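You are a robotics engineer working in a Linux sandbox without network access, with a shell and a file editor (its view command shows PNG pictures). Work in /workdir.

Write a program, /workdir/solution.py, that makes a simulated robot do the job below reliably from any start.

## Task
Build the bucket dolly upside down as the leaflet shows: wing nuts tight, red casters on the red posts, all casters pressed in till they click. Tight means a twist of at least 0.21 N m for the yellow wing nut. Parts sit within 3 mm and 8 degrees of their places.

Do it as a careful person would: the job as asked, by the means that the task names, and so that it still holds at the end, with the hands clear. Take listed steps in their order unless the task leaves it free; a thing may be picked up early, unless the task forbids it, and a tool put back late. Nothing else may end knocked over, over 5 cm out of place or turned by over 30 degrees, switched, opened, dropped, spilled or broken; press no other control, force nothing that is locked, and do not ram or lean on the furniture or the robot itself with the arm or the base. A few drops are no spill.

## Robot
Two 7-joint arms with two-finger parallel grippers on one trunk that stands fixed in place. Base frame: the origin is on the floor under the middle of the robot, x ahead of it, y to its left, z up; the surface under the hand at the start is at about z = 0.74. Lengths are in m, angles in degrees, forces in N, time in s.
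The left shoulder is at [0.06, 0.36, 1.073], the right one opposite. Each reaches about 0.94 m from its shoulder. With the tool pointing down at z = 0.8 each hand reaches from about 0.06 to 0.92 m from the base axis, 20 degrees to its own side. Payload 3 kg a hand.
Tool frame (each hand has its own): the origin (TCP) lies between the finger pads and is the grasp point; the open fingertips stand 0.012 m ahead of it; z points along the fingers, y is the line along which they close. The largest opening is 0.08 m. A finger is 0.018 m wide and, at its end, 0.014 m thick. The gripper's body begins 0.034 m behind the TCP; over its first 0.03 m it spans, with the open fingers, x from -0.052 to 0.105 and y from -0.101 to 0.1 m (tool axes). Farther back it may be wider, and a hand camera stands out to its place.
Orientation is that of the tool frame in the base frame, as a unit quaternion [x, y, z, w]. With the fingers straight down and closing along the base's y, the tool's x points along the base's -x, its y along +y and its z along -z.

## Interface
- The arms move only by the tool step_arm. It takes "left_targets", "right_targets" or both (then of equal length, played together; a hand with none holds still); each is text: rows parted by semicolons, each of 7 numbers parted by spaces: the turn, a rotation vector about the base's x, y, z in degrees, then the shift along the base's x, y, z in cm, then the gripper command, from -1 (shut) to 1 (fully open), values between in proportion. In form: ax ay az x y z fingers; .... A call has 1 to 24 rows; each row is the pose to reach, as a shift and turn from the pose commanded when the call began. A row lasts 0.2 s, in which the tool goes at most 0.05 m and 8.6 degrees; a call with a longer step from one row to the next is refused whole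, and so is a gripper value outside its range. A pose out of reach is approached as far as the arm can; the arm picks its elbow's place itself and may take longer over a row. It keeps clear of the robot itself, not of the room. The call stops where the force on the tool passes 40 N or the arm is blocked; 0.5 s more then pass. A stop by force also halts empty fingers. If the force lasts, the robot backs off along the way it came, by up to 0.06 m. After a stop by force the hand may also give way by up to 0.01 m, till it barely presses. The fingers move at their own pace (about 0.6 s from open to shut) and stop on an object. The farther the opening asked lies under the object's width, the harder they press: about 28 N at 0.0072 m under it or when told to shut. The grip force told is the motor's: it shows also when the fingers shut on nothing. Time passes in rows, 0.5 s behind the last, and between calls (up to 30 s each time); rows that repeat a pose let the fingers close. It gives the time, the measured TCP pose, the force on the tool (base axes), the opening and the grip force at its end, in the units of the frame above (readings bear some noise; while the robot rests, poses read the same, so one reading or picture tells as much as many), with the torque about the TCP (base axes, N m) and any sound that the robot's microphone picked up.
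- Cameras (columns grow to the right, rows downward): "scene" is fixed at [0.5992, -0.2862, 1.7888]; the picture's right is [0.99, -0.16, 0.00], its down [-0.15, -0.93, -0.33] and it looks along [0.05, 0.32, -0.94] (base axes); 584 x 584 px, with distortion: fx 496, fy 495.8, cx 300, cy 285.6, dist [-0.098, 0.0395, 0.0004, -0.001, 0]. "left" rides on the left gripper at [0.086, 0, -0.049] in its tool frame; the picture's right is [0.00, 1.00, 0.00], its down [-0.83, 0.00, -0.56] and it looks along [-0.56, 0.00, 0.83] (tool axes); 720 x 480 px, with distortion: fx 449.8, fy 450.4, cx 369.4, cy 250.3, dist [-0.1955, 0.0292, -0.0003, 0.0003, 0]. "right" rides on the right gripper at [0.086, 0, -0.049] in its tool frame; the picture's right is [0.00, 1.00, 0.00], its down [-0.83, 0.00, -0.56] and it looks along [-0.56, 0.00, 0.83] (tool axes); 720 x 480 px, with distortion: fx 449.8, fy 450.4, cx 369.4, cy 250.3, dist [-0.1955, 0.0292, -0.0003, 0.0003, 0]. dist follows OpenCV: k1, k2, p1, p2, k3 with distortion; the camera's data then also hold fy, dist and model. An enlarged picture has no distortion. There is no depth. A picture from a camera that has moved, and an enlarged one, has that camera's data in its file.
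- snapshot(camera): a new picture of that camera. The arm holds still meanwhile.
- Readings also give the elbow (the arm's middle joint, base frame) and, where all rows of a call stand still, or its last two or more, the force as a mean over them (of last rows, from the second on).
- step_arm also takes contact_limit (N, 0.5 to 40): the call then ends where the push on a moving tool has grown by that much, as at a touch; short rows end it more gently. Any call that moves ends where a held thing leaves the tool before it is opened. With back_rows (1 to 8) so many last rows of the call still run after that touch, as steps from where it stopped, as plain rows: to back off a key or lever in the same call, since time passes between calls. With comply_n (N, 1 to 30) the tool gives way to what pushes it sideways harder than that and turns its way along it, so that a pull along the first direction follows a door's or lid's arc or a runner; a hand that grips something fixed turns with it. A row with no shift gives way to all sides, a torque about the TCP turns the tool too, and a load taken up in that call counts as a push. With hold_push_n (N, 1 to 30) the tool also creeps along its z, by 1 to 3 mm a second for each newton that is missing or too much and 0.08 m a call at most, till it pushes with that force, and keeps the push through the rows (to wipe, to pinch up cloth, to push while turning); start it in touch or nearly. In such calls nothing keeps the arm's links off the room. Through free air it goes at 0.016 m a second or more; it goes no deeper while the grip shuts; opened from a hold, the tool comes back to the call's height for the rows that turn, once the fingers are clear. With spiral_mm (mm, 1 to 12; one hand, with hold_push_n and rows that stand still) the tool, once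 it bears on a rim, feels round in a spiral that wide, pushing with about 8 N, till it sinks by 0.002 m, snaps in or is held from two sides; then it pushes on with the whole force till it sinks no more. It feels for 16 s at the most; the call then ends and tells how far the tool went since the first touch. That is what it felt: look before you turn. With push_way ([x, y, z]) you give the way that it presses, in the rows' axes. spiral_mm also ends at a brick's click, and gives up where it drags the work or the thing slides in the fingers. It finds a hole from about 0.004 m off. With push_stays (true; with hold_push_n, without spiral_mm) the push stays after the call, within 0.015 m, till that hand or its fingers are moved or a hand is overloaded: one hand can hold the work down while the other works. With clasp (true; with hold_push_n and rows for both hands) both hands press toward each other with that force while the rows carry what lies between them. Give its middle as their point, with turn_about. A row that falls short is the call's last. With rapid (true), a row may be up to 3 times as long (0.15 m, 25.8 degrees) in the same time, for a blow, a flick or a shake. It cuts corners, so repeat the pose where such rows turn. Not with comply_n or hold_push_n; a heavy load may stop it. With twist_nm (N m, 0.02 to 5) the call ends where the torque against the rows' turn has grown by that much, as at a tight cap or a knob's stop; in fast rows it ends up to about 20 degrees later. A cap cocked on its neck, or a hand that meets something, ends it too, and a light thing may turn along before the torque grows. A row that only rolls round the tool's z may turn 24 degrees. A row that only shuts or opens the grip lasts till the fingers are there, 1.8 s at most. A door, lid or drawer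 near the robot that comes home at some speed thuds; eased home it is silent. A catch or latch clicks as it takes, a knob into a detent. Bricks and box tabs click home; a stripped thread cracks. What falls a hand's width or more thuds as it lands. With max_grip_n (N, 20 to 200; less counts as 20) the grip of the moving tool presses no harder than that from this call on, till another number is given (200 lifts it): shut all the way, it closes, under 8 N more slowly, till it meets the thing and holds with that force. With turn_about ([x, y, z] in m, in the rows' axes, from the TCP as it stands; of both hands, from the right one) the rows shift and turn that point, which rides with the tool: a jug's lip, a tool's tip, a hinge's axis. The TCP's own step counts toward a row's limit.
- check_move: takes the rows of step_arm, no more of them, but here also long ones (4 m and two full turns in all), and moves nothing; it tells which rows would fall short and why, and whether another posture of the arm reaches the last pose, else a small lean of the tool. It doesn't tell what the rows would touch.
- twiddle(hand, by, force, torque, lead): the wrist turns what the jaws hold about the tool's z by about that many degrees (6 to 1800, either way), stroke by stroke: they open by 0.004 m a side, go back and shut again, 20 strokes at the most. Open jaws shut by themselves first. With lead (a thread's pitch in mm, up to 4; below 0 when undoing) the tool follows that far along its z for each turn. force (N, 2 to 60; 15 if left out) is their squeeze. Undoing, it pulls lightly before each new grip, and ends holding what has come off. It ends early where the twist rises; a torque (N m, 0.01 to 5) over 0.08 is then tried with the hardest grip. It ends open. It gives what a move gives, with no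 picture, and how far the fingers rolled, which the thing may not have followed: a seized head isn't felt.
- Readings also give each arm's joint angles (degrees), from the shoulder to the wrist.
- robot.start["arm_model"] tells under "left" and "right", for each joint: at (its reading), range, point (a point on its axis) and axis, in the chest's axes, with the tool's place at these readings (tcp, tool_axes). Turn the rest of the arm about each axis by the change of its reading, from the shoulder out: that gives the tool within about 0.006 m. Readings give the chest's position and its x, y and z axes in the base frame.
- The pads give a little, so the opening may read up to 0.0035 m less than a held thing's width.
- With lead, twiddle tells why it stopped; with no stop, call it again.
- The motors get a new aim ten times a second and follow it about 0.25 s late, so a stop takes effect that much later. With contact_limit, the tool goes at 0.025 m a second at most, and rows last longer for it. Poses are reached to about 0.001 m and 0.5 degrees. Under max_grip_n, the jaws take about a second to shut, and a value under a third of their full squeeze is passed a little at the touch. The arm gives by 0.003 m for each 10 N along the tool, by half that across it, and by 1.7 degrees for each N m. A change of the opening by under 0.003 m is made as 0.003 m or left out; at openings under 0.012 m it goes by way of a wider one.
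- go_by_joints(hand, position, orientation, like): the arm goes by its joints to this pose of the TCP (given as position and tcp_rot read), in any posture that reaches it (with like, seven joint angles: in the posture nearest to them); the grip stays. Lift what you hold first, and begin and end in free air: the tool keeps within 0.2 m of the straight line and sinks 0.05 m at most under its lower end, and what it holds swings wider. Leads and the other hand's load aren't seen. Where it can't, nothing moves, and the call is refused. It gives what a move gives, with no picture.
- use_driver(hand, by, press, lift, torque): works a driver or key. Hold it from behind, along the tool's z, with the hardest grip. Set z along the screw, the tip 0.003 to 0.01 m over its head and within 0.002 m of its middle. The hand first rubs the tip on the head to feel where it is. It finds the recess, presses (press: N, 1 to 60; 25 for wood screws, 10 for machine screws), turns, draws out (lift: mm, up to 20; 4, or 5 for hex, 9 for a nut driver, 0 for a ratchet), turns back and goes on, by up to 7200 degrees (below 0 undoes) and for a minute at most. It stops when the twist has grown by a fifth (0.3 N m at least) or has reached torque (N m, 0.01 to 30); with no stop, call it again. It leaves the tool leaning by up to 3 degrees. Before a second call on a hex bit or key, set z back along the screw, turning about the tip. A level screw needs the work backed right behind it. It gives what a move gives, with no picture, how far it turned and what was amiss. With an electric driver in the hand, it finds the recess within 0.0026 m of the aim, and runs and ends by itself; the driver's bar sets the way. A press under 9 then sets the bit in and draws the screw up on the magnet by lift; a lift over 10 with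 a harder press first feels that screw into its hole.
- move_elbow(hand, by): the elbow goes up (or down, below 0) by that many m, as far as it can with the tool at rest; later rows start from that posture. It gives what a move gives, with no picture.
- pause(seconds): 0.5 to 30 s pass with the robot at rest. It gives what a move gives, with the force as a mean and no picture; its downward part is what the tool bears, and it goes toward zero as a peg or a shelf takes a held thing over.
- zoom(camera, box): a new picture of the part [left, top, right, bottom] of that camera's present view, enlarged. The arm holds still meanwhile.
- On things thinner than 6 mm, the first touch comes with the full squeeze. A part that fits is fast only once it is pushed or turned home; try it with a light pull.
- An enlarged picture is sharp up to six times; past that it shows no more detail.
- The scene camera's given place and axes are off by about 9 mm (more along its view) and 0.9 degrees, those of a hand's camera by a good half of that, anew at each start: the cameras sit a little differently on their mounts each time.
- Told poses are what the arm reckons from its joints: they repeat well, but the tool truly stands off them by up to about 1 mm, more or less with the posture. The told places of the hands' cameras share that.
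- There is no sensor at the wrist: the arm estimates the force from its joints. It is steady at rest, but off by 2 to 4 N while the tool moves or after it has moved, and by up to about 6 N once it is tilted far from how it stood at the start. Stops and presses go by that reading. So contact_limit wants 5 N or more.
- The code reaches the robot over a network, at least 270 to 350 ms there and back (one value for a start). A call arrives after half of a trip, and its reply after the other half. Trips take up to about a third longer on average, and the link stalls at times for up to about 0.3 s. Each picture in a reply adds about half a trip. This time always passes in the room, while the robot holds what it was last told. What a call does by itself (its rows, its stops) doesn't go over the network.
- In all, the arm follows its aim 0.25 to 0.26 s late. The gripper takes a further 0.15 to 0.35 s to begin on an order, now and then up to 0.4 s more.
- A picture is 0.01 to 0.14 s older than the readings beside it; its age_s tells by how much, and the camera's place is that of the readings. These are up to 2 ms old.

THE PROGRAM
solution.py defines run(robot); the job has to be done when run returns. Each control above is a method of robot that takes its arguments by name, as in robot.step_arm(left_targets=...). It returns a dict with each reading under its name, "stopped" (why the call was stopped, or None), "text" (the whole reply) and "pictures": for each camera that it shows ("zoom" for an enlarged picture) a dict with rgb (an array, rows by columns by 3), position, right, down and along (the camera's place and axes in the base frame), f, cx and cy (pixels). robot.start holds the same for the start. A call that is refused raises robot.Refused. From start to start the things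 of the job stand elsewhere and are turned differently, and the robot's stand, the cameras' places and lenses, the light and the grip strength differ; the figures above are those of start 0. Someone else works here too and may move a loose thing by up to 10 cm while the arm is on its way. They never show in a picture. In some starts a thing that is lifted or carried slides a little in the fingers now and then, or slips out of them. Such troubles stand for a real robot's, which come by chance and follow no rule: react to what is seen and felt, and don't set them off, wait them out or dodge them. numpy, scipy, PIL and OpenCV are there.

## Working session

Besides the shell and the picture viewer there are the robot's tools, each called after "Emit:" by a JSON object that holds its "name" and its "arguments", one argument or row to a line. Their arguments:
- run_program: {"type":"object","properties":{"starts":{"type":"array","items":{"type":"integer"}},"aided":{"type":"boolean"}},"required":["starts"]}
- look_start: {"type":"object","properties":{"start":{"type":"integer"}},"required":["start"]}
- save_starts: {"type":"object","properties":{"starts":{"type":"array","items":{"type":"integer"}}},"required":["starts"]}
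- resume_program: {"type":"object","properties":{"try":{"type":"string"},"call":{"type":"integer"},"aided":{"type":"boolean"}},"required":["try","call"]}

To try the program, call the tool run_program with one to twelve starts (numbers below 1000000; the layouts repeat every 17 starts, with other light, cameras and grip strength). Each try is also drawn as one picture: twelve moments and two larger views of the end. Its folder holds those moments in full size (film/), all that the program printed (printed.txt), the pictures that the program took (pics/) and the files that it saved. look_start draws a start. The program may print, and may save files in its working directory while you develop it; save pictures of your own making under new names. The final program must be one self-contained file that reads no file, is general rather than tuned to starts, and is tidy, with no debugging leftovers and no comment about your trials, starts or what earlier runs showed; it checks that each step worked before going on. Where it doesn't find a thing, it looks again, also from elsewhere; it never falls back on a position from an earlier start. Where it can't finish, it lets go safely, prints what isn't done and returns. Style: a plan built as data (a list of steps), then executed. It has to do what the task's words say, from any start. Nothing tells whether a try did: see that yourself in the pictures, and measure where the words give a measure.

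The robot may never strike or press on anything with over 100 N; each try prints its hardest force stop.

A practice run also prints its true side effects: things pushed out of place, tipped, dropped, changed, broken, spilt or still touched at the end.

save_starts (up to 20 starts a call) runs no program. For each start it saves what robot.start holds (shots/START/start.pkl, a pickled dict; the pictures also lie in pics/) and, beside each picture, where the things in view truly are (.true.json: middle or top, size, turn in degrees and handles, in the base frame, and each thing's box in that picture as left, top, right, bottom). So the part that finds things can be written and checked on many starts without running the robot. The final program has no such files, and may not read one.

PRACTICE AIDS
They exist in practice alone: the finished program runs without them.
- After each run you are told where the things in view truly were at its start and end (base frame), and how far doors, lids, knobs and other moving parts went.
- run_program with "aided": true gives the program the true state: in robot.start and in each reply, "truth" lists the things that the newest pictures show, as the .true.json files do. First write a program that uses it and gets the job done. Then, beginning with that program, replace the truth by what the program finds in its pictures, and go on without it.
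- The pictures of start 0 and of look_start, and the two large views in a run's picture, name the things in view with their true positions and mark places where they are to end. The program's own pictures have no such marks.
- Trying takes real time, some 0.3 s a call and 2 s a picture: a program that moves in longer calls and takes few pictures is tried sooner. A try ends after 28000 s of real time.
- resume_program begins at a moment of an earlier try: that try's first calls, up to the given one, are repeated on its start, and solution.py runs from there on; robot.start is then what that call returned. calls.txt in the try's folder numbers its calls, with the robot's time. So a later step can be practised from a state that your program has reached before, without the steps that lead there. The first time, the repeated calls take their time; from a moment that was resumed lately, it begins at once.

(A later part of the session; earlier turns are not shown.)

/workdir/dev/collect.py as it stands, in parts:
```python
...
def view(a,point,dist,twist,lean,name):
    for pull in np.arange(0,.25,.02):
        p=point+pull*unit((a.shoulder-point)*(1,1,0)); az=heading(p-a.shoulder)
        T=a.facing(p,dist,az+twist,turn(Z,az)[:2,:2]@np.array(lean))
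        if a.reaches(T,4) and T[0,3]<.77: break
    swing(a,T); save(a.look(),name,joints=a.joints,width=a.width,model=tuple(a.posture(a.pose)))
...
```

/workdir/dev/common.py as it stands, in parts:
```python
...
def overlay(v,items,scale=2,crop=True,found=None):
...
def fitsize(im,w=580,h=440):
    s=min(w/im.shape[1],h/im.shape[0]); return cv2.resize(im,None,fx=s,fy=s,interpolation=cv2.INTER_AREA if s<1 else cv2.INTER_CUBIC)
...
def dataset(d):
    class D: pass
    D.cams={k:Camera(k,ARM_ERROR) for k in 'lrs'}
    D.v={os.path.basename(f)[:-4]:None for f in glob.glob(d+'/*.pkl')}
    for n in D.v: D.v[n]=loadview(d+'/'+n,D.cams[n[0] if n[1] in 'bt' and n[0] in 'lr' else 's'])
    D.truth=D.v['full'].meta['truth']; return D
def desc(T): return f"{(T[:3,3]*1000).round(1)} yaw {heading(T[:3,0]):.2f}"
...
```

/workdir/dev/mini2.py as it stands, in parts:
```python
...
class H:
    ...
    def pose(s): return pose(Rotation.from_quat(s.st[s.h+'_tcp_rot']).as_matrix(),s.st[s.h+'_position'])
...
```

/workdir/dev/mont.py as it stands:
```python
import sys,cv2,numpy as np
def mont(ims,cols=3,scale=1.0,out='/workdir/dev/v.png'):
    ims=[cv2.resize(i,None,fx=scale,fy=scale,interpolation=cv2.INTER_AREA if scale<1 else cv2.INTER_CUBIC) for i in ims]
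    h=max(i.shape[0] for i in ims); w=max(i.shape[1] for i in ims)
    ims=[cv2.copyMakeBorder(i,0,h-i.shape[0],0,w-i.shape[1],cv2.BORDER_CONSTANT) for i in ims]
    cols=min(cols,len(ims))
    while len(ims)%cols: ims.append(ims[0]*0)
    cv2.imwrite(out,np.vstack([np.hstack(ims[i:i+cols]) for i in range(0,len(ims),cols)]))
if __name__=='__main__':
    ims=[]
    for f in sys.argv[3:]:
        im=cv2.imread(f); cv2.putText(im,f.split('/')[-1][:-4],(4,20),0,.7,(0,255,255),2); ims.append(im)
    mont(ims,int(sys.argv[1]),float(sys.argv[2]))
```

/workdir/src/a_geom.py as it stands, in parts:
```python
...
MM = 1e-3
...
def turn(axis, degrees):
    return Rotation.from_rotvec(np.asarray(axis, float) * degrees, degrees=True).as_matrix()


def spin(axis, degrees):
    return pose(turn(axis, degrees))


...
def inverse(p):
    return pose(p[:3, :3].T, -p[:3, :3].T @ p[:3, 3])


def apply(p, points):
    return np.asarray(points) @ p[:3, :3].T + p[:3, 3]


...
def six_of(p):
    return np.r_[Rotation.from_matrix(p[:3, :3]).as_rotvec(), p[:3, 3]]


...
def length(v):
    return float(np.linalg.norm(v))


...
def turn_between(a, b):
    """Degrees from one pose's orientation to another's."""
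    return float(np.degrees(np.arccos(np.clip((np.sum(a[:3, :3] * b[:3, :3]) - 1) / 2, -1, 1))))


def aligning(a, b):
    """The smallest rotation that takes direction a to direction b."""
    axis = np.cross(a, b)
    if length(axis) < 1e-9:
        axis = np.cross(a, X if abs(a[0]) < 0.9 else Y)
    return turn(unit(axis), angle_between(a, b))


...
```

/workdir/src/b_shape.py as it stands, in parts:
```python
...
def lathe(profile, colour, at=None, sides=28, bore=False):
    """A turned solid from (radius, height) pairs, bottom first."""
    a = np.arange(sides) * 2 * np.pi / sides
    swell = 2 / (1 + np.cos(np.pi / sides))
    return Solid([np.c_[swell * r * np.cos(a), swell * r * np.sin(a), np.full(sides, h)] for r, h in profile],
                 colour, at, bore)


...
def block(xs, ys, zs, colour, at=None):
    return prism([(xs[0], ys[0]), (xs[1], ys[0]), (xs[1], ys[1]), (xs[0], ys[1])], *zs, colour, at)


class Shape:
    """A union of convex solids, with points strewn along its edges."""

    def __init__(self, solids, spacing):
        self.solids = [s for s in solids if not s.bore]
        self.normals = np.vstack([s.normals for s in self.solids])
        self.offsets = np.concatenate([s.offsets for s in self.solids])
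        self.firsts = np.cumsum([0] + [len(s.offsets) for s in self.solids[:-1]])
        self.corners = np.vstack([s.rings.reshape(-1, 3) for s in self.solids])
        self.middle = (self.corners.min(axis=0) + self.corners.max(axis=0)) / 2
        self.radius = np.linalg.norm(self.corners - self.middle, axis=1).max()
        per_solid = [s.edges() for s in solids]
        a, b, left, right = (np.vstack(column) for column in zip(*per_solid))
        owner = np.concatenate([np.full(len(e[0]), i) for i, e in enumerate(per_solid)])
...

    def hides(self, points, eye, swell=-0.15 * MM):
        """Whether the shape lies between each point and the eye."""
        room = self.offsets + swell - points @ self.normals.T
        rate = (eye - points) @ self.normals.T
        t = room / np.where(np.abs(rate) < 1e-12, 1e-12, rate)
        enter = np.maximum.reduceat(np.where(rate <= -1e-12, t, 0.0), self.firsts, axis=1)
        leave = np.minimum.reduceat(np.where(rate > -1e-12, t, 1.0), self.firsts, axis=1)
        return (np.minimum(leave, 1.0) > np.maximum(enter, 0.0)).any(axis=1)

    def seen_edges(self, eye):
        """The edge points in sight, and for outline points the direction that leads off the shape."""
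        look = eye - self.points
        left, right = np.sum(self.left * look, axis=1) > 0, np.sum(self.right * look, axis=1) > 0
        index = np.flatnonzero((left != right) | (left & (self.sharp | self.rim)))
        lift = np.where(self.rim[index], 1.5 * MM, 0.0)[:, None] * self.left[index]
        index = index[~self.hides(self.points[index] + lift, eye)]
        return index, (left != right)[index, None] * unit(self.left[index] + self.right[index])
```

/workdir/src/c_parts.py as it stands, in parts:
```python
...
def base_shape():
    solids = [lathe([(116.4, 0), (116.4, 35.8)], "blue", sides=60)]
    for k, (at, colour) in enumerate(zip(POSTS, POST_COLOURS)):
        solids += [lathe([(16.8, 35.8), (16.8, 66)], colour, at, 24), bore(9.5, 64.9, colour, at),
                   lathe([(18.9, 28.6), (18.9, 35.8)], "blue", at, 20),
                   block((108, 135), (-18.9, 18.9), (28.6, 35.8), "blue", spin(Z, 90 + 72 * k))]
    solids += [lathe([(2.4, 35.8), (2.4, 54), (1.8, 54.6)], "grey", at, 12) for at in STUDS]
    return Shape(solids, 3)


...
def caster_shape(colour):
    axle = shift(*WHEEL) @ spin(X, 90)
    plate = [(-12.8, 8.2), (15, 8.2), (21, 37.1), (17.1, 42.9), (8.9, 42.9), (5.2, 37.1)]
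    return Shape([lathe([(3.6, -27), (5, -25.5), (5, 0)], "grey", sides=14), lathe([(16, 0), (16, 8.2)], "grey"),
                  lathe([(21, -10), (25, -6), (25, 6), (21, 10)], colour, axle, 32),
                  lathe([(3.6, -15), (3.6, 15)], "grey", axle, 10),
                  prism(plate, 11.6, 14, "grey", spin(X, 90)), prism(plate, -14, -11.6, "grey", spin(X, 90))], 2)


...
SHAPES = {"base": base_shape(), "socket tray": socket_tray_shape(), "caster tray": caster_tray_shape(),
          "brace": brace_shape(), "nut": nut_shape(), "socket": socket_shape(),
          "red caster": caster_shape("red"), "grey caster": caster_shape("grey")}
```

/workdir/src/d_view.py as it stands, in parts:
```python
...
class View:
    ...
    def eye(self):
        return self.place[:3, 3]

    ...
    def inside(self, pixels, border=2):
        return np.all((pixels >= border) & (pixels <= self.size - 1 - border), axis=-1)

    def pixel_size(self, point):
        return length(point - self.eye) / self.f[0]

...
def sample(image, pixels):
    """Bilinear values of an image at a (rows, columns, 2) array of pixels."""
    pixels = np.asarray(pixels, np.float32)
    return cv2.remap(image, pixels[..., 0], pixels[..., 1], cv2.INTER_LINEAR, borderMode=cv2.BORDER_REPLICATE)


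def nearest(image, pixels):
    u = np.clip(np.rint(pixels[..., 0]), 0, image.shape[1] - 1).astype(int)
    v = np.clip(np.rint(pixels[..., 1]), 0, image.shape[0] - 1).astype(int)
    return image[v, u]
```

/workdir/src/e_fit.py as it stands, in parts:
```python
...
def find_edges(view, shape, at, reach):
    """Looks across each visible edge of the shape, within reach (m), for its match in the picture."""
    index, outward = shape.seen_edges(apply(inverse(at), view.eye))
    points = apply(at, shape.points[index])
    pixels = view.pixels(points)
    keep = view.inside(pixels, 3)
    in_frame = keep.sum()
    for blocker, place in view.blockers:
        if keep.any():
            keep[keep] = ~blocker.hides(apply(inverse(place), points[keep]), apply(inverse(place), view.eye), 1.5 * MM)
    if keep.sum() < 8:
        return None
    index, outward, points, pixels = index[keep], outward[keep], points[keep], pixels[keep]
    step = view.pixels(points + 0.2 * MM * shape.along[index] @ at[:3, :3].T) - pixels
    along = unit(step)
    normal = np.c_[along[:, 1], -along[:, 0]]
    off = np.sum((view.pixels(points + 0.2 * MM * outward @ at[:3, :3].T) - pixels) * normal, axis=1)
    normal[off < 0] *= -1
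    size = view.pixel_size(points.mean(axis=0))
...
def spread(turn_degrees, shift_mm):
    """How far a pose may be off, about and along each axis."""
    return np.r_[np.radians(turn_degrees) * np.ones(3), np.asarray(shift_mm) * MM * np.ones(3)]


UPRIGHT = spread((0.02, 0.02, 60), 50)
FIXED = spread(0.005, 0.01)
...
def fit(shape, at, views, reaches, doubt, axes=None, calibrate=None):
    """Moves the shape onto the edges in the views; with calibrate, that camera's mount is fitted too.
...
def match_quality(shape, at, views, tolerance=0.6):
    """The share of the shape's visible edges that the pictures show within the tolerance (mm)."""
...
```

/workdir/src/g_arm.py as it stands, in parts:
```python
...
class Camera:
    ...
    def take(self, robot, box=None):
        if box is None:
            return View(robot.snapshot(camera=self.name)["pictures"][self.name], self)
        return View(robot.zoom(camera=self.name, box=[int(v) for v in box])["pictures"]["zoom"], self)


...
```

```bash
cd /workdir
cat dev/e8.py; cut -c1-230 runs/011_start1/log.txt | head -40
```

```text
def run(robot):
    st,L,R=setup(robot); S=SHAPES
    L.cam.mount=small_motion(np.array([0.0031,-0.0032,-0.0016,-0.0022,0.0055,0.007]))
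    B=pose(turn(Z,-93.5),[.6738,-.0446,.7395]); stud=B@STUDS[2]
    w=lambda mm: mm/40-1
    def see(name,near):
        st.update(robot.zoom(camera='scene',box=[150,100,550,500]))
        n=sorted(things(st,name),key=lambda t:length(np.array(t['centre'])[:2]-near[:2]))[0]; b=things(st,'dolly')[0]
        log('     ',n['centre'],n['tilt'],n['foot_top_z'],'base',b['centre'],b['yaw'],b['tilt'])
    L.grip(w(37)); L.rel([0,0,.1])
    P=pose(None,[.613,.168,.744])
    L.move(pose(tool(0),P[:3,3]+[0,0,.16]));L.move(pose(tool(0),P[:3,3]+[0,0,.09]),g=w(40))
    v=L.look('s0',[200,130,540,360]); P=fit(S['socket'],P,[v],[3,2,1,.7],spread(.02,(5,5,.5))); log('socket',desc(P),match_quality(S['socket'],P,[v]))
    L.move(pose(tool(0),P[:3,3]+[0,0,.038])); L.grip(-1); G=inverse(L.pose)@P; L.rel([0,0,.1])
    post=B@POSTS[3]; log(post[:3,3]); T=pose(L.pose[:3,:3],post[:3,3]+[0,0,POST_TOP+.006+.038]); L.move(shift(0,0,.03)@T); L.move(T)
    v=L.look('s1',[130,160,610,480]); P=fit(S['socket'],L.pose@G,[v],[3,2,1,.7],spread((3,3,.1),2)); B2=fit(S['base'],B,[v],[3,2,1.5,1],spread((.01,.01,1),(3,3,.2)))
    e=(B2@POSTS[3])[:3,3]+[0,0,POST_TOP+.002]-P[:3,3]
    log('held',desc(P),match_quality(S['socket'],P,[v]),'G',desc(inverse(L.pose)@P),'base',desc(B2),'err',e*1000); L.rel(e)
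    L.rel([0,0,-.03],step=.003,contact_limit=6); see('socket',post[:3,3])
    for k in range(8):
        L.rel([0,0,-.002]); see('socket',post[:3,3])
        if st['left_ft_force'][2]>20: break
    L.look('s2',[130,160,610,480]); L.grip(w(40)); L.rel([0,0,.1]); see('socket',post[:3,3])
    L.move(pose(tool(),[.45,.45,1.05]))
    vs=[]; c=B[:3,3]+[0,0,.05]
    for i,(yaw,pitch,d) in enumerate([(0,0,.3),(70,0,.3),(40,25,.33),(130,0,.3)]):
        R.aim(c,d,yaw,pitch); vs.append(R.look(f'rb{i}'))
    B=fit(S['base'],B,vs,[12,12,10,8,6,4,2,1.5],UPRIGHT,R.cam); log('base',desc(B),match_quality(S['base'],B,vs),six_of(R.cam.mount).round(5).tolist())
    P=pose(turn(Z,-93),[.603,-.295,.774])@shift(-.011)
    Rc=tool(-93+180); R.move(pose(Rc,P[:3,3]+[0,0,.2]),g=w(50)); R.move(pose(Rc,P[:3,3]+[0,0,.11]))
    v=R.look('c0'); C=S['grey caster']; P=fit(C,P,[v],[3,2,1,.7],spread((1,1,5),(5,5,.5))); log('caster',desc(P),match_quality(C,P,[v]))
    R.move(pose(tool(heading(P[:3,0])+180),apply(P,[.008,0,.036]))); R.grip(-1); G=inverse(R.pose)@P; R.rel([0,0,.12])
    post=B@POSTS[3]; goal=pose(turn(Z,-90),post[:3,3]+[0,0,POST_TOP+.007+STEM+.006]); T=goal@inverse(G); R.move(shift(0,0,.03)@T); R.move(T)
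    v=R.look('c1'); P=fit(C,R.pose@G,[v],[3,2,1,.7],spread(3,2)); B2=fit(S['base'],B,[v],[3,2,1.5,1],spread((.01,.01,1),(3,3,.2)))
    e=(B2@POSTS[3])[:3,3]+[0,0,POST_TOP+.007+.002]-apply(P,[0,0,-STEM])
    log('held',desc(P),match_quality(C,P,[v]),'G',desc(inverse(R.pose)@P),'base',desc(B2),'err',e*1000); R.rel(e)
    R.rel([0,0,-.033],step=.003,contact_limit=6); see('grey caster',post[:3,3])
    for k in range(12):
        R.rel([0,0,-.002]); see('grey caster',post[:3,3])
        if st['right_ft_force'][2]>32: break
    R.look('c2')
#1 l step_{} t=190.8 real=4 p=[0.6414, -0.0934, 0.8025] F=[-1.4, -0.4, 1.7] Tz=-0.06 w=0.0371 g=0.1  
#2 l step_{} t=192.2 real=1 p=[0.6416, -0.0934, 0.9016] F=[-0.7, -1.2, 0.3] Tz=0.09 w=0.0371 g=0.0  
#3 l step_{} t=195.2 real=4 p=[0.613, 0.1677, 0.9048] F=[-1.1, -0.5, 1.7] Tz=0.06 w=0.0371 g=0.0  
#4 l step_{} t=196.4 real=2 p=[0.6135, 0.1685, 0.8344] F=[-1.0, 1.0, 1.9] Tz=0.1 w=0.0401 g=0.0  
socket [612.79 168.59 743.61] yaw -0.00 zaxis [-0.  0.  1.] 0.9371575768413493
#6 l step_{} t=198.1 real=3 p=[0.6127, 0.1688, 0.781] F=[-1.4, 0.5, 1.3] Tz=-0.09 w=0.0401 g=0.0  
#7 l step_{} t=199.6 real=3 p=[0.6127, 0.1688, 0.7809] F=[-1.3, 0.3, 0.9] Tz=-0.12 w=0.025 g=39.2  
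#8 l step_{} t=201.0 real=5 p=[0.6124, 0.1693, 0.8805] F=[-0.1, -0.3, -0.5] Tz=0.08 w=0.025 g=39.0  
[ 0.5599 -0.1171  0.7395]
#9 l step_{} t=203.2 real=6 p=[0.5607, -0.1176, 0.8796] F=[-0.5, -0.3, 0.6] Tz=0.06 w=0.025 g=39.2  
#10 l step_{} t=204.2 real=3 p=[0.56, -0.1182, 0.851] F=[-0.3, -0.4, 0.5] Tz=-0.08 w=0.025 g=38.8  
held [ 559.47 -117.56  812.59] yaw -0.01 zaxis [0.014 0.011 1.   ] 0.5811687560052016 G [ 0.53  0.71 38.41] yaw 179.66 zaxis [-0.014  0.009 -1.   ] base [674.57 -44.27 739.47] yaw -93.93 zaxis [-0. -0.  1.] err [ 0.7032  1.6083 -5
#12 l step_{} t=205.8 real=4 p=[0.5604, -0.1154, 0.8449] F=[-0.1, 0.0, 1.0] Tz=0.04 w=0.025 g=39.3  
#13 l step_{'contact_limit': 6} t=207.2 real=4 p=[0.5598, -0.1157, 0.8415] F=[0.1, -0.4, 0.3] Tz=-0.09 w=0.025 g=39.3 stopped in row 3 (left hand): the force on the tool changed by as much as was asked; the commanded pose now lies
      [0.56, -0.115, 0.821] 0 [0.805, 0.837] base [0.687, -0.045, 0.773] -94.0 0
#14 l step_{} t=208.6 real=3 p=[0.56, -0.1157, 0.839] F=[-0.1, -0.2, 0.6] Tz=-0.02 w=0.025 g=39.2  
      [0.56, -0.115, 0.818] 0 [0.802, 0.834] base [0.687, -0.045, 0.773] -94.0 0
#15 l step_{} t=210.1 real=4 p=[0.5601, -0.1156, 0.8375] F=[-0.3, -0.2, 1.1] Tz=0.04 w=0.025 g=39.1  
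      [0.56, -0.115, 0.816] 0 [0.8, 0.832] base [0.687, -0.045, 0.773] -94.0 0
#16 l step_{} t=211.6 real=2 p=[0.5602, -0.1156, 0.8353] F=[-0.8, -0.3, 1.0] Tz=0.09 w=0.025 g=38.9  
      [0.56, -0.115, 0.814] 0 [0.798, 0.83] base [0.687, -0.045, 0.773] -94.0 0
#17 l step_{} t=213.0 real=3 p=[0.5603, -0.1155, 0.8335] F=[-0.7, -0.4, 1.0] Tz=0.1 w=0.025 g=39.4  
      [0.56, -0.115, 0.812] 0 [0.796, 0.829] base [0.687, -0.045, 0.773] -94.0 0
#18 l step_{} t=214.5 real=4 p=[0.5602, -0.1155, 0.8311] F=[-1.4, -0.4, 0.6] Tz=0.16 w=0.025 g=38.6  
      [0.56, -0.115, 0.81] 0 [0.794, 0.826] base [0.687, -0.045, 0.773] -94.0 0
#19 l step_{} t=215.9 real=4 p=[0.5602, -0.1157, 0.8292] F=[-1.2, -0.4, 1.0] Tz=0.14 w=0.025 g=39.0  
      [0.56, -0.115, 0.808] 0 [0.792, 0.824] base [0.687, -0.045, 0.773] -94.0 0
#20 l step_{} t=217.4 real=3 p=[0.5602, -0.1156, 0.8273] F=[-1.3, -0.3, 0.8] Tz=0.18 w=0.025 g=39.2  
      [0.56, -0.115, 0.806] 0 [0.79, 0.822] base [0.687, -0.045, 0.773] -94.0 0
#21 l step_{} t=218.9 real=4 p=[0.5601, -0.1155, 0.8253] F=[-1.1, 0.0, 0.9] Tz=0.04 w=0.025 g=38.9  
      [0.56, -0.115, 0.804] 0 [0.788, 0.82] base [0.687, -0.045, 0.773] -94.0 0
#23 l step_{} t=221.2 real=3 p=[0.5601, -0.1155, 0.8255] F=[-1.1, 0.0, 1.0] Tz=0.02 w=0.04 g=0.0  
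#24 l step_{} t=222.6 real=3 p=[0.5602, -0.1156, 0.9256] F=[-1.2, -0.4, 1.1] Tz=-0.07 w=0.04 g=0.1  
      [0.559, -0.116, 0.798] 0 [0.782, 0.814] base [0.687, -0.045, 0.773] -94.0 0
#25 l step_{} t=226.7 real=6 p=[0.4495, 0.4505, 1.0496] F=[-1.6, -0.3, 0.1] Tz=-0.1 w=0.04 g=0.1  
#26 r step_{} t=230.5 real=6 p=[0.5909, -0.0462, 0.9887] F=[1.7, 1.6, 1.1] Tz=0.23 w=0.0799 g=0.1  
#28 r step_{} t=234.3 real=5 p=[0.6457, -0.1207, 0.9889] F=[-0.2, 1.0, -0.4] Tz=0.15 w=0.0799 g=0.1  
#30 r step_{} t=236.6 real=3 p=[0.5318, -0.1639, 0.9506] F=[1.7, 0.6, 0.2] Tz=0.02 w=0.0799 g=0.0  
#32 r step_{} t=240.3 real=5 p=[0.7262, -0.108, 0.9881] F=[2.1, 1.2, 1.8] Tz=0.12 w=0.0799 g=0.1  
base [673.57 -45.07 738.43] yaw -93.67 zaxis [-0.  0.  1.] 0.46312421304869494 [0.00038, -0.01547, -0.00702, -0.00171, 0.0037, 0.00792]
```

```bash
cd /workdir; for r in 009 010 012; do echo == $r; grep -c . runs/${r}_start1/log.txt; grep -E "hold_push|twist" runs/${r}_start1/log.txt | cut -c1-260 | head -14; done; grep -n "stroke" -A8 dev/e5.py | head -40
```

```text
== 009
49
== 010
42
#3 l step_{'hold_push_n': 28} t=195.8 real=8 p=[0.6442, -0.0952, 0.8019] F=[-8.7, 4.4, 27.5] Tz=0.17 w=0.0148 g=39.1  
#4 l step_{'hold_push_n': 28} t=198.1 real=8 p=[0.6443, -0.0954, 0.8016] F=[-7.1, 5.5, 28.6] Tz=0.01 w=0.0148 g=39.5  
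#5 l step_{'hold_push_n': 28} t=200.8 real=9 p=[0.645, -0.096, 0.8011] F=[-5.0, 3.1, 26.7] Tz=0.21 w=0.0146 g=39.4  
#6 l step_{'hold_push_n': 28} t=202.4 real=4 p=[0.6452, -0.0965, 0.8011] F=[-4.6, 3.5, 29.0] Tz=0.35 w=0.0146 g=38.5  
#7 l step_{'hold_push_n': 28} t=204.1 real=5 p=[0.6449, -0.0969, 0.8013] F=[-3.5, 2.7, 26.8] Tz=0.42 w=0.0146 g=38.8  
#8 l step_{'hold_push_n': 28} t=205.7 real=5 p=[0.6448, -0.0973, 0.8013] F=[-2.0, 0.7, 27.7] Tz=0.27 w=0.0146 g=38.9  
#9 l step_{'hold_push_n': 28} t=207.5 real=5 p=[0.6448, -0.0976, 0.8015] F=[-2.8, -0.4, 26.6] Tz=0.47 w=0.0148 g=39.2  
#10 l step_{'hold_push_n': 28} t=209.2 real=5 p=[0.6445, -0.0977, 0.8015] F=[-4.2, 1.0, 28.5] Tz=0.42 w=0.0148 g=39.1  
#11 l step_{'hold_push_n': 28} t=210.8 real=5 p=[0.6443, -0.0977, 0.8014] F=[-9.7, 3.7, 30.2] Tz=0.48 w=0.0149 g=39.3  
#12 l step_{'hold_push_n': 28} t=212.5 real=5 p=[0.6442, -0.0976, 0.8013] F=[-8.9, 2.1, 30.5] Tz=0.65 w=0.0149 g=39.3  
#13 l step_{'hold_push_n': 28} t=214.1 real=5 p=[0.6441, -0.0975, 0.8013] F=[-7.2, 1.0, 29.7] Tz=0.62 w=0.0151 g=39.2  
#14 l step_{'hold_push_n': 28} t=215.8 real=4 p=[0.6442, -0.0969, 0.8013] F=[-4.3, 1.3, 28.8] Tz=0.74 w=0.016 g=39.2  
#15 l step_{'hold_push_n': 28} t=217.5 real=5 p=[0.6444, -0.0971, 0.8013] F=[-3.3, -0.5, 27.1] Tz=0.85 w=0.016 g=39.2  
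#16 l step_{'hold_push_n': 28} t=219.1 real=5 p=[0.6449, -0.097, 0.8011] F=[2.2, -3.2, 23.3] Tz=0.83 w=0.016 g=39.1  
== 012
60
```

```bash
cd /workdir; cat dev/e7.py; cut -c1-120 runs/010_start1/log.txt | head -12; grep -h -o "g=[0-9.]*" runs/00[3-9]*/log.txt | sort -t= -k2 -n | uniq -c | tail -40 | awk '{printf $2" "}'; echo; grep -l "g=28" runs/*/log.txt
```

```text
def run(robot):
    st,L,R=setup(robot); S=SHAPES
    B=pose(turn(Z,-91.8),[.6731,-.0456,.7395]); stud=B@STUDS[2]
    w=lambda mm: mm/40-1
    def roll(deg,dz,g,pre=[],post=[],rate=22.6,**k):
        n=int(np.ceil(abs(deg)/rate)); L.g=g
        return L.rows([[0,0,0,0,0,0,x] for x in pre]+[[0,0,deg*i/n,0,0,dz*100*i/n,g] for i in range(1,n+1)]+[[0,0,deg,0,0,dz*100,x] for x in post],**k)
    def both():
        r=robot.zoom(camera='scene',box=[200,200,500,500]); st.update(r)
        n=sorted(things(st,'nut'),key=lambda t:length(np.array(t['centre'])[:2]-stud[:2,3]))[0]; b=things(st,'dolly')[0]
        log('     nut',n['centre'],n['foot_top_z'],'base',b['yaw'],'REL',n['yaw']-b['yaw'],'hand-nut',round(heading(L.pose[:3,0])-n['yaw'],1)); return n,b
    def tz(n=8):
        v=[]
        for i in range(n):
            s=1 if i%2 else -1
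            r=robot.step_arm(left_targets=f'0 0 0 0 0 {.03*s} {L.g};'); v.append(r['left_ft_torque'][2])
            if 'crack' in r['text']: log('CRACK')
        log('        Tz',np.round(np.mean(v),3),v)
    roll(90,0,w(37),[w(37)]); L.grip(-1); both()
    L.hold(8,hold_push_n=28); both()
    for j in range(22):
        r=roll(-20 if j<2 else -7,0,-1,rate=4,hold_push_n=28); n,b=both()
        if 'crack' in r['text'] or b['yaw']<-125: break
    tz()
#1 l step_{} t=191.6 real=4 p=[0.6421, -0.0932, 0.8016] F=[-1.4, -0.5, 0.7] Tz=0.05 w=0.0371 g=0.1  
#2 l step_{} t=192.9 real=3 p=[0.6419, -0.0934, 0.8027] F=[-1.8, 0.7, 1.2] Tz=-0.05 w=0.0148 g=38.7  
     nut [0.641, -0.093, 0.792] [0.782, 0.801] base -94.0 REL 100.0 hand-nut -179.3
#3 l step_{'hold_push_n': 28} t=195.8 real=8 p=[0.6442, -0.0952, 0.8019] F=[-8.7, 4.4, 27.5] Tz=0.17 w=0.0148 g=39.1  
     nut [0.644, -0.095, 0.791] [0.782, 0.801] base -94.0 REL 100.0 hand-nut -179.3
#4 l step_{'hold_push_n': 28} t=198.1 real=8 p=[0.6443, -0.0954, 0.8016] F=[-7.1, 5.5, 28.6] Tz=0.01 w=0.0148 g=39.5  
     nut [0.644, -0.095, 0.791] [0.782, 0.801] base -94.0 REL 82.0 hand-nut 178.9
#5 l step_{'hold_push_n': 28} t=200.8 real=9 p=[0.645, -0.096, 0.8011] F=[-5.0, 3.1, 26.7] Tz=0.21 w=0.0146 g=39.4  
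     nut [0.644, -0.095, 0.791] [0.782, 0.801] base -94.0 REL 71.0 hand-nut 169.9
#6 l step_{'hold_push_n': 28} t=202.4 real=4 p=[0.6452, -0.0965, 0.8011] F=[-4.6, 3.5, 29.0] Tz=0.35 w=0.0146 g=38.5  
     nut [0.644, -0.095, 0.791] [0.782, 0.801] base -94.0 REL 69.0 hand-nut 165.0
#7 l step_{'hold_push_n': 28} t=204.1 real=5 p=[0.6449, -0.0969, 0.8013] F=[-3.5, 2.7, 26.8] Tz=0.42 w=0.0146 g=38.8  
g=29.0 g=29.1 g=29.3 g=29.5 g=29.6 g=29.7 g=29.8 g=33.7 g=33.8 g=34.4 g=34.6 g=34.7 g=34.8 g=34.9 g=35.0 g=35.1 g=35.2 g=35.3 g=35.4 g=35.5 g=35.6 g=35.8 g=37.1 g=37.2 g=37.6 g=37.7 g=37.9 g=38.2 g=38.3 g=38.5 g=38.6 g=38.7 g=38.8 g=38.9 g=39.0 g=39.1 g=39.2 g=39.3 g=39.4 g=39.5 
```

```bash
cd /workdir; python - <<'E'
import re
p='src/b_shape.py'; s=open(p).read()
s=s.replace('''class Shape:
    """A union of convex solids, with points strewn along its edges."""

    def __init__(self, solids, spacing):
        self.solids = [s for s in solids if not s.bore]
''','''def sphere_points(count):
    z = 1 - (2 * np.arange(count) + 1) / count
    around = np.arange(count) * np.pi * (3 - np.sqrt(5))
    return np.c_[np.sqrt(1 - z * z) * np.cos(around), np.sqrt(1 - z * z) * np.sin(around), z]


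def evenly(items, count):
    return items[np.linspace(0, len(items) - 1, count).round().astype(int)]


SIGHT_LINES = sphere_points(300)
Sight = namedtuple("Sight", "edge along face colour")


class Shape:
    """A union of convex solids, with points strewn along its edges. The first solid is its core."""

    def __init__(self, solids, spacing):
        self.solids = [s for s in solids if not s.bore]
        self.core = solids[0].rings.mean(axis=(0, 1))
        self.sights = {}
''')
a=s.index('    def hides(self'); b=s.index('    def seen_edges')
s=s[:a]+'''    def cast(self, origins, ways, swell=0.0):
        """After what share of its way each ray meets each solid (infinite where it doesn't)."""
        rate = ways @ self.normals.T
        t = (self.offsets + swell - origins @ self.normals.T) / np.where(np.abs(rate) < 1e-12, 1e-12, rate)
        enter = np.maximum.reduceat(np.where(rate <= -1e-12, t, 0.0), self.firsts, axis=1).clip(0)
        leave = np.minimum.reduceat(np.where(rate > -1e-12, t, np.inf), self.firsts, axis=1)
        return np.where(leave > enter, enter, np.inf)

    def hides(self, points, eye, swell=-0.15 * MM):
        """Whether the shape lies between each point and the eye."""
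        return (self.cast(points, eye - points, swell) < 1).any(axis=1)

'''+s[b:]
s=s.rstrip('\n')+'''

    def sight(self, line):
        """A few edge and face points that show from afar along one of SIGHT_LINES."""
        if line not in self.sights:
            way = SIGHT_LINES[line]
            index = evenly(self.seen_edges(self.middle + way)[0], 72)
            frame = aligning(Z, way)
            flat = (self.corners - self.middle) @ frame
            lattice = itertools.product(*(np.linspace(flat[:, k].min(), flat[:, k].max(), 16)[1:-1] for k in (0, 1)), [1])
            origins = self.middle + np.array(list(lattice)) @ frame.T
            t = self.cast(origins, np.tile(-way, (len(origins), 1)))
            hit = evenly(np.flatnonzero(t.min(axis=1) < 2), 28)
            self.sights[line] = Sight(self.points[index], self.along[index], origins[hit] - t[hit].min(axis=1)[:, None] * way,
                                      np.array([self.solids[k].colour for k in t[hit].argmin(axis=1)]))
        return self.sights[line]
'''
open(p,'w').write(s)
p='src/c_parts.py'; s=open(p).read()
s=s.replace('''                   block((108, 135), (-18.9, 18.9), (28.6, 35.8), "blue", spin(Z, 90 + 72 * k))]''','''                   block((108, 135), (-18.9, 18.9), (28.6, 35.8), "blue", spin(Z, 90 + 72 * k)),
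                   block((82, 119), (-2, 2), (35.8, 44), "blue", spin(Z, 90 + 72 * k))]''')
s=s.replace('''    return Shape([lathe([(3.6, -27), (5, -25.5), (5, 0)], "grey", sides=14), lathe([(16, 0), (16, 8.2)], "grey"),
                  lathe([(21, -10), (25, -6), (25, 6), (21, 10)], colour, axle, 32),
''','''    return Shape([lathe([(21, -10), (25, -6), (25, 6), (21, 10)], colour, axle, 32),
                  lathe([(3.6, -27), (5, -25.5), (5, 0)], "grey", sides=14), lathe([(16, 0), (16, 8.2)], "grey"),
''')
open(p,'w').write(s)
E
cat > src/f_search.py <<'E'


# ---------------------------------------------------------------- searching a picture for a shape

class Grid:
    """Square cells on a level, indexed by x and y."""

    def __init__(self, low, high, step):
        self.low, self.step = np.array(low[:2], float), step
        self.size = tuple(np.ceil((np.array(high[:2]) - self.low) / step).astype(int) + 1)

    def cells(self, points):
        index = np.rint((points[..., :2] - self.low) / self.step).astype(int)
        return np.clip(index[..., 0], 0, self.size[0] - 1), np.clip(index[..., 1], 0, self.size[1] - 1)

    def points(self, height):
        x, y = np.meshgrid(*(self.low[k] + self.step * np.arange(self.size[k]) for k in (0, 1)), indexing="ij")
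        return np.dstack([x, y, np.full(x.shape, height)])

    def disc(self, radius):
        return cv2.getStructuringElement(cv2.MORPH_ELLIPSE, (2 * int(round(radius / self.step)) + 1,) * 2)


SLANTS = 8


def edge_responses(picture):
    """For each of SLANTS directions, how well an edge that runs that way shows at or beside each cell."""
    slopes = [cv2.Sobel(picture, cv2.CV_32F, *order, scale=0.25) for order in ((0, 1), (1, 0))]
    strongest = np.argmax(slopes[0] ** 2 + slopes[1] ** 2, axis=2)[..., None]
    dx, dy = (np.take_along_axis(slope, strongest, axis=2)[..., 0] for slope in slopes)
    strength = np.clip((np.hypot(dx, dy) / (0.5 * picture.mean(axis=2) + 60) - 0.03) / 0.14, 0, 1)
    across = np.arctan2(dy, dx)
    sharp = [np.float32(strength * np.sin(across - np.pi * k / SLANTS) ** 4) for k in range(SLANTS)]
    return np.array([0.5 * (s + cv2.dilate(s, np.ones((3, 3)))) for s in sharp])


def on_plane(points, eye, level):
    return eye + (points - eye) * ((level - eye[2]) / (points[..., 2:] - eye[2]))


def templates(shape, rotations, cores, eye, level, grid):
    """For the shape at each pose, which map to read at which cell beside its core's: edges, then faces."""
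    lines = np.argmax(np.einsum("tij,ti->tj", rotations, eye - cores) @ SIGHT_LINES.T, axis=1)
    used, which = np.unique(lines, return_inverse=True)
    edge, along, face, colour = (np.array(column)[which] for column in zip(*(shape.sight(k) for k in used)))
    turned = rotations.transpose(0, 2, 1)
    edge, face = ((points - shape.core) @ turned + cores[:, None] for points in (edge, face))
    run = on_plane(edge + MM * along @ turned, eye, level) - on_plane(edge, eye, level)
    slant = np.rint(np.arctan2(run[..., 1], run[..., 0]) * SLANTS / np.pi).astype(int) % SLANTS
    centre = on_plane(cores[:1], eye, level)

    def flat_index(layer, points):
        offset = np.rint((on_plane(points, eye, level) - centre) / grid.step).astype(int)
        return (layer * grid.size[0] + offset[..., 0]) * grid.size[1] + offset[..., 1]

    return flat_index(slant, edge), flat_index(SLANTS + colour, face)


def candidates(view, shape, rests, floor, centre, span, allowed, count):
    """The likeliest poses of the shape within span of the centre, resting on the floor in one of these ways."""
    step = float(np.clip(shape.radius / 25, MM, 4 * MM))
    rotations = np.array([turn(Z, yaw) @ rest for rest, period in rests
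                          for yaw in np.arange(0, period, np.degrees(3 * step / shape.radius))])
    heights = floor - ((shape.corners - shape.core) @ rotations[:, 2].T).min(axis=0)
    level, border = float(np.median(heights)), 2.5 * shape.radius
    grid = Grid(centre - span - border, centre + span + border, step)
    points = grid.points(level)
    pixels = view.pixels(points)
    framed = view.inside(pixels)
    blur = max(0.4 * step / view.pixel_size(centre), 0.1)
    picture = sample(cv2.GaussianBlur(view.smooth, (0, 0), blur), pixels)
    maps = np.float32(np.vstack([edge_responses(picture), nearest(view.colours, pixels).transpose(2, 0, 1)]) * framed)
    window = (int(0.6 * shape.radius / step),) * 2
    likely = ((cv2.blur(maps[SLANTS + shape.solids[0].colour], window) > 0.3) & allowed(points)
              & (cv2.blur(maps[:SLANTS].max(axis=0), (2 * window[0],) * 2) > 0.06)
              & (np.abs(points - centre)[..., :2].max(axis=2) < span))
    cells = np.argwhere(likely)
    patch = max(4, int(0.07 * length(view.eye - centre) / step))
    patches, member = np.unique(cells // patch, axis=0, return_inverse=True)
    scores, poses = [], []
    for k in range(len(patches)):
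        own = cells[member.ravel() == k]
        spots, flat = points[own[:, 0], own[:, 1]], own @ (grid.size[1], 1)
        cores = on_plane(spots.mean(axis=0), view.eye, heights[:, None])
        indices = templates(shape, rotations, cores, view.eye, level, grid)
        stride = 1 if len(rotations) < 400 else 2
        keep = own.sum(axis=1) % stride == 0
        if not keep.any():
            continue
        edges, faces = (sum(maps.take(column[:, None] + flat[keep], mode="clip") for column in index.T) / index.shape[1]
                        for index in indices)
        score = edges * (0.2 + 0.8 * faces)
        for best in np.argsort(-score.max(axis=1))[:40]:
            core = on_plane(spots[keep][score[best].argmax()], view.eye, heights[best])
            scores.append(score[best].max())
            poses.append(pose(rotations[best], core - rotations[best] @ shape.core))
    chosen = []
    for k in np.argsort(scores)[::-1]:
        near = [p for p in chosen if length(apply(p, shape.core) - apply(poses[k], shape.core)) < 0.4 * shape.radius]
        if len(near) < 4 and all(turn_between(p, poses[k]) > 25 for p in near) and len(chosen) < count:
            chosen.append(poses[k])
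    return chosen


def colour_match(shape, at, view):
    """How much the shape's faces have their own colours in the picture."""
    sight = shape.sight(int(np.argmax(SIGHT_LINES @ (apply(inverse(at), view.eye) - shape.middle))))
    points = apply(at, sight.face)
    pixels = view.pixels(points)
    keep = view.inside(pixels) & view.shows(points)
    return float(nearest(view.colours, pixels)[keep, sight.colour[keep]].mean()) if keep.sum() > 2 else 0.8


def likeness(shape, at, view):
    return match_quality(shape, at, [view]) * min(1.0, 0.3 + colour_match(shape, at, view))
E
python - <<'E'
p='/workdir/src/d_view.py'; s=open(p).read()
s=s.replace('''    def pixel_size(self, point):''','''    def shows(self, points):
        """Which points no blocker hides."""
        free = np.ones(len(points), bool)
        for shape, at in self.blockers:
            free[free] = ~shape.hides(apply(inverse(at), points[free]), apply(inverse(at), self.eye), 1.5 * MM)
        return free

    def pixel_size(self, point):''')
open(p,'w').write(s)
p='/workdir/src/e_fit.py'; s=open(p).read()
s=s.replace('''    for blocker, place in view.blockers:
        if keep.any():
            keep[keep] = ~blocker.hides(apply(inverse(place), points[keep]), apply(inverse(place), view.eye), 1.5 * MM)
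''','''    keep[keep] = view.shows(points[keep])
''')
open(p,'w').write(s)
E
cat > dev/t10.py <<'E'
from common import *
cal=pickle.load(open('/workdir/dev/cal014.pkl','rb')); ims=[]
UP=[(np.eye(3),360)]
for s in (2,5,7,8,10,14):
    D=dataset(f'/workdir/runs/014_start{s}'); S=SHAPES['base']; full=D.v['full']; t=time.time()
    for h in 'lr': D.cams[h].mount=cal[s][h]
    D.cams['s'].shake=spread(.02,.1)
    cs=candidates(full,S,UP,.74,np.array([.75,0,.74]),.5,lambda p:True,4)
    r=[fit(S,c,[full],[10,8,6,4,3,3],UPRIGHT) for c in cs]; q=[likeness(S,c,full) for c in r]; b=r[np.argmax(q)]
    print(s,np.round(q,2),desc(b),'true',desc(cal[s]['B']),round(time.time()-t,1))
    cam=D.cams['s']; cam.mount=inverse(full.told)@cal[s]['B']@inverse(b)@full.told
    fit(S,cal[s]['B'],[D.v['tm']],[8,6,5,4,3,3,2,2,1.5,1.5],FIXED,calibrate=cam); print('   ',six_of(cam.mount),likeness(S,cal[s]['B'],D.v['tm'])); cal[s]['s']=cam.mount
    for name,tile,h in(('socket tray','tl','l'),('caster tray','tr','r')):
        T=SHAPES[name]; t=time.time()
        cs=candidates(full,T,UP,.74,np.array([.75,0,.74]),.55,lambda p:(p[...,0]>.62)&(p[...,0]<.9),6)
        r=[fit(T,c,[D.v[tile]],[10,8,6,4,3,3],spread((.02,.02,30),(30,30,.1))) for c in cs]; q=[likeness(T,c,D.v[tile]) for c in r]; b=r[np.argmax(q)]
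        print('   ',name,np.round(q,2),desc(b),round(time.time()-t,1))
        if s in(2,8): ims+=[fitsize(overlay(D.v[n],[(T,b)])) for n in(tile,h+'t0',h+'t1')]
pickle.dump(cal,open('/workdir/dev/cal014.pkl','wb')); mont(ims,3)
E
cd dev; OMP_NUM_THREADS=1 python t10.py
```

```text
2 [0.78 0.7  0.69 0.7 ] [ 764.2 -114.7  733.7] yaw -95.51 true [ 781.  -101.8  740.3] yaw -95.71 2.0
    [ 0.0148  0.0015  0.0025  0.0046 -0.0008  0.0042] 0.8400568278268885
    socket tray [0.6  0.57 0.29 0.35 0.3  0.35] [780.6 167.4 740. ] yaw -0.18 1.1
    caster tray [0.35 0.27 0.17 0.16 0.2  0.18] [ 771.  -347.5  740. ] yaw -3.02 1.2
5 [0.78 0.69 0.7  0.7 ] [756.3 -85.4 732.1] yaw -177.25 true [726.1 -89.5 739.3] yaw -177.86 1.4
    [-0.0053 -0.018   0.0158 -0.0078  0.0049 -0.0138] 0.8072765008084744
    socket tray [0.63 0.6  0.45 0.32 0.32 0.31] [725.6 163.6 740. ] yaw -1.41 1.5
    caster tray [0.4  0.43 0.22 0.17 0.2  0.13] [ 730.  -345.4  740. ] yaw 0.71 1.2
7 [0.79 0.7  0.71 0.69] [774.5 -33.4 722.3] yaw 89.20 true [788.1 -44.  739.7] yaw 90.02 1.4
    [ 0.0167 -0.0059 -0.0135  0.0086 -0.0035 -0.0097] 0.8439365758387716
    socket tray [0.69 0.64 0.37 0.43 0.42 0.42] [779.1 219.4 740. ] yaw 0.04 1.2
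    caster tray [0.34 0.3  0.22 0.2  0.22 0.26] [ 787.6 -289.7  740. ] yaw -1.72 1.3
8 [0.8  0.71 0.7  0.69] [800.8  52.9 749.7] yaw -88.57 true [793.6  64.3 740.1] yaw -88.21 1.7
    [-0.0111  0.0057 -0.0082 -0.0026  0.0049 -0.0025] 0.8560167959216936
    socket tray [0.66 0.62 0.37 0.39 0.16 0.15] [779.7 321.5 740. ] yaw 0.19 1.0
    caster tray [0.31 0.28 0.2  0.17 0.18 0.18] [ 779.8 -192.   740. ] yaw -2.40 1.1
10 [0.81 0.72 0.73 0.72] [ 712.  -134.4  746.4] yaw -90.98 true [ 726.7 -143.   738.7] yaw -90.49 1.8
    [ 0.0009 -0.0052 -0.0057 -0.0105  0.002   0.0109] 0.8478673711765916
    socket tray [0.48 0.52 0.4  0.34 0.18 0.17] [729.6 123.1 740. ] yaw 179.78 1.5
    caster tray [0.31 0.33 0.24 0.3  0.22 0.23] [ 729.7 -380.1  740. ] yaw 179.93 1.2
14 [0.75 0.66 0.67 0.66] [ 805.7 -110.9  733.8] yaw -92.03 true [801.7 -93.  739.9] yaw -91.28 1.4
    [ 0.0099 -0.0097 -0.0125 -0.0025  0.0003 -0.0044] 0.8505765023770309
    socket tray [0.58 0.49 0.33 0.26 0.35 0.27] [780.1 167.9 740. ] yaw -0.17 1.2
    caster tray [0.42 0.36 0.26 0.13 0.16 0.2 ] [ 779.2 -344.7  740. ] yaw -0.67 1.1
```

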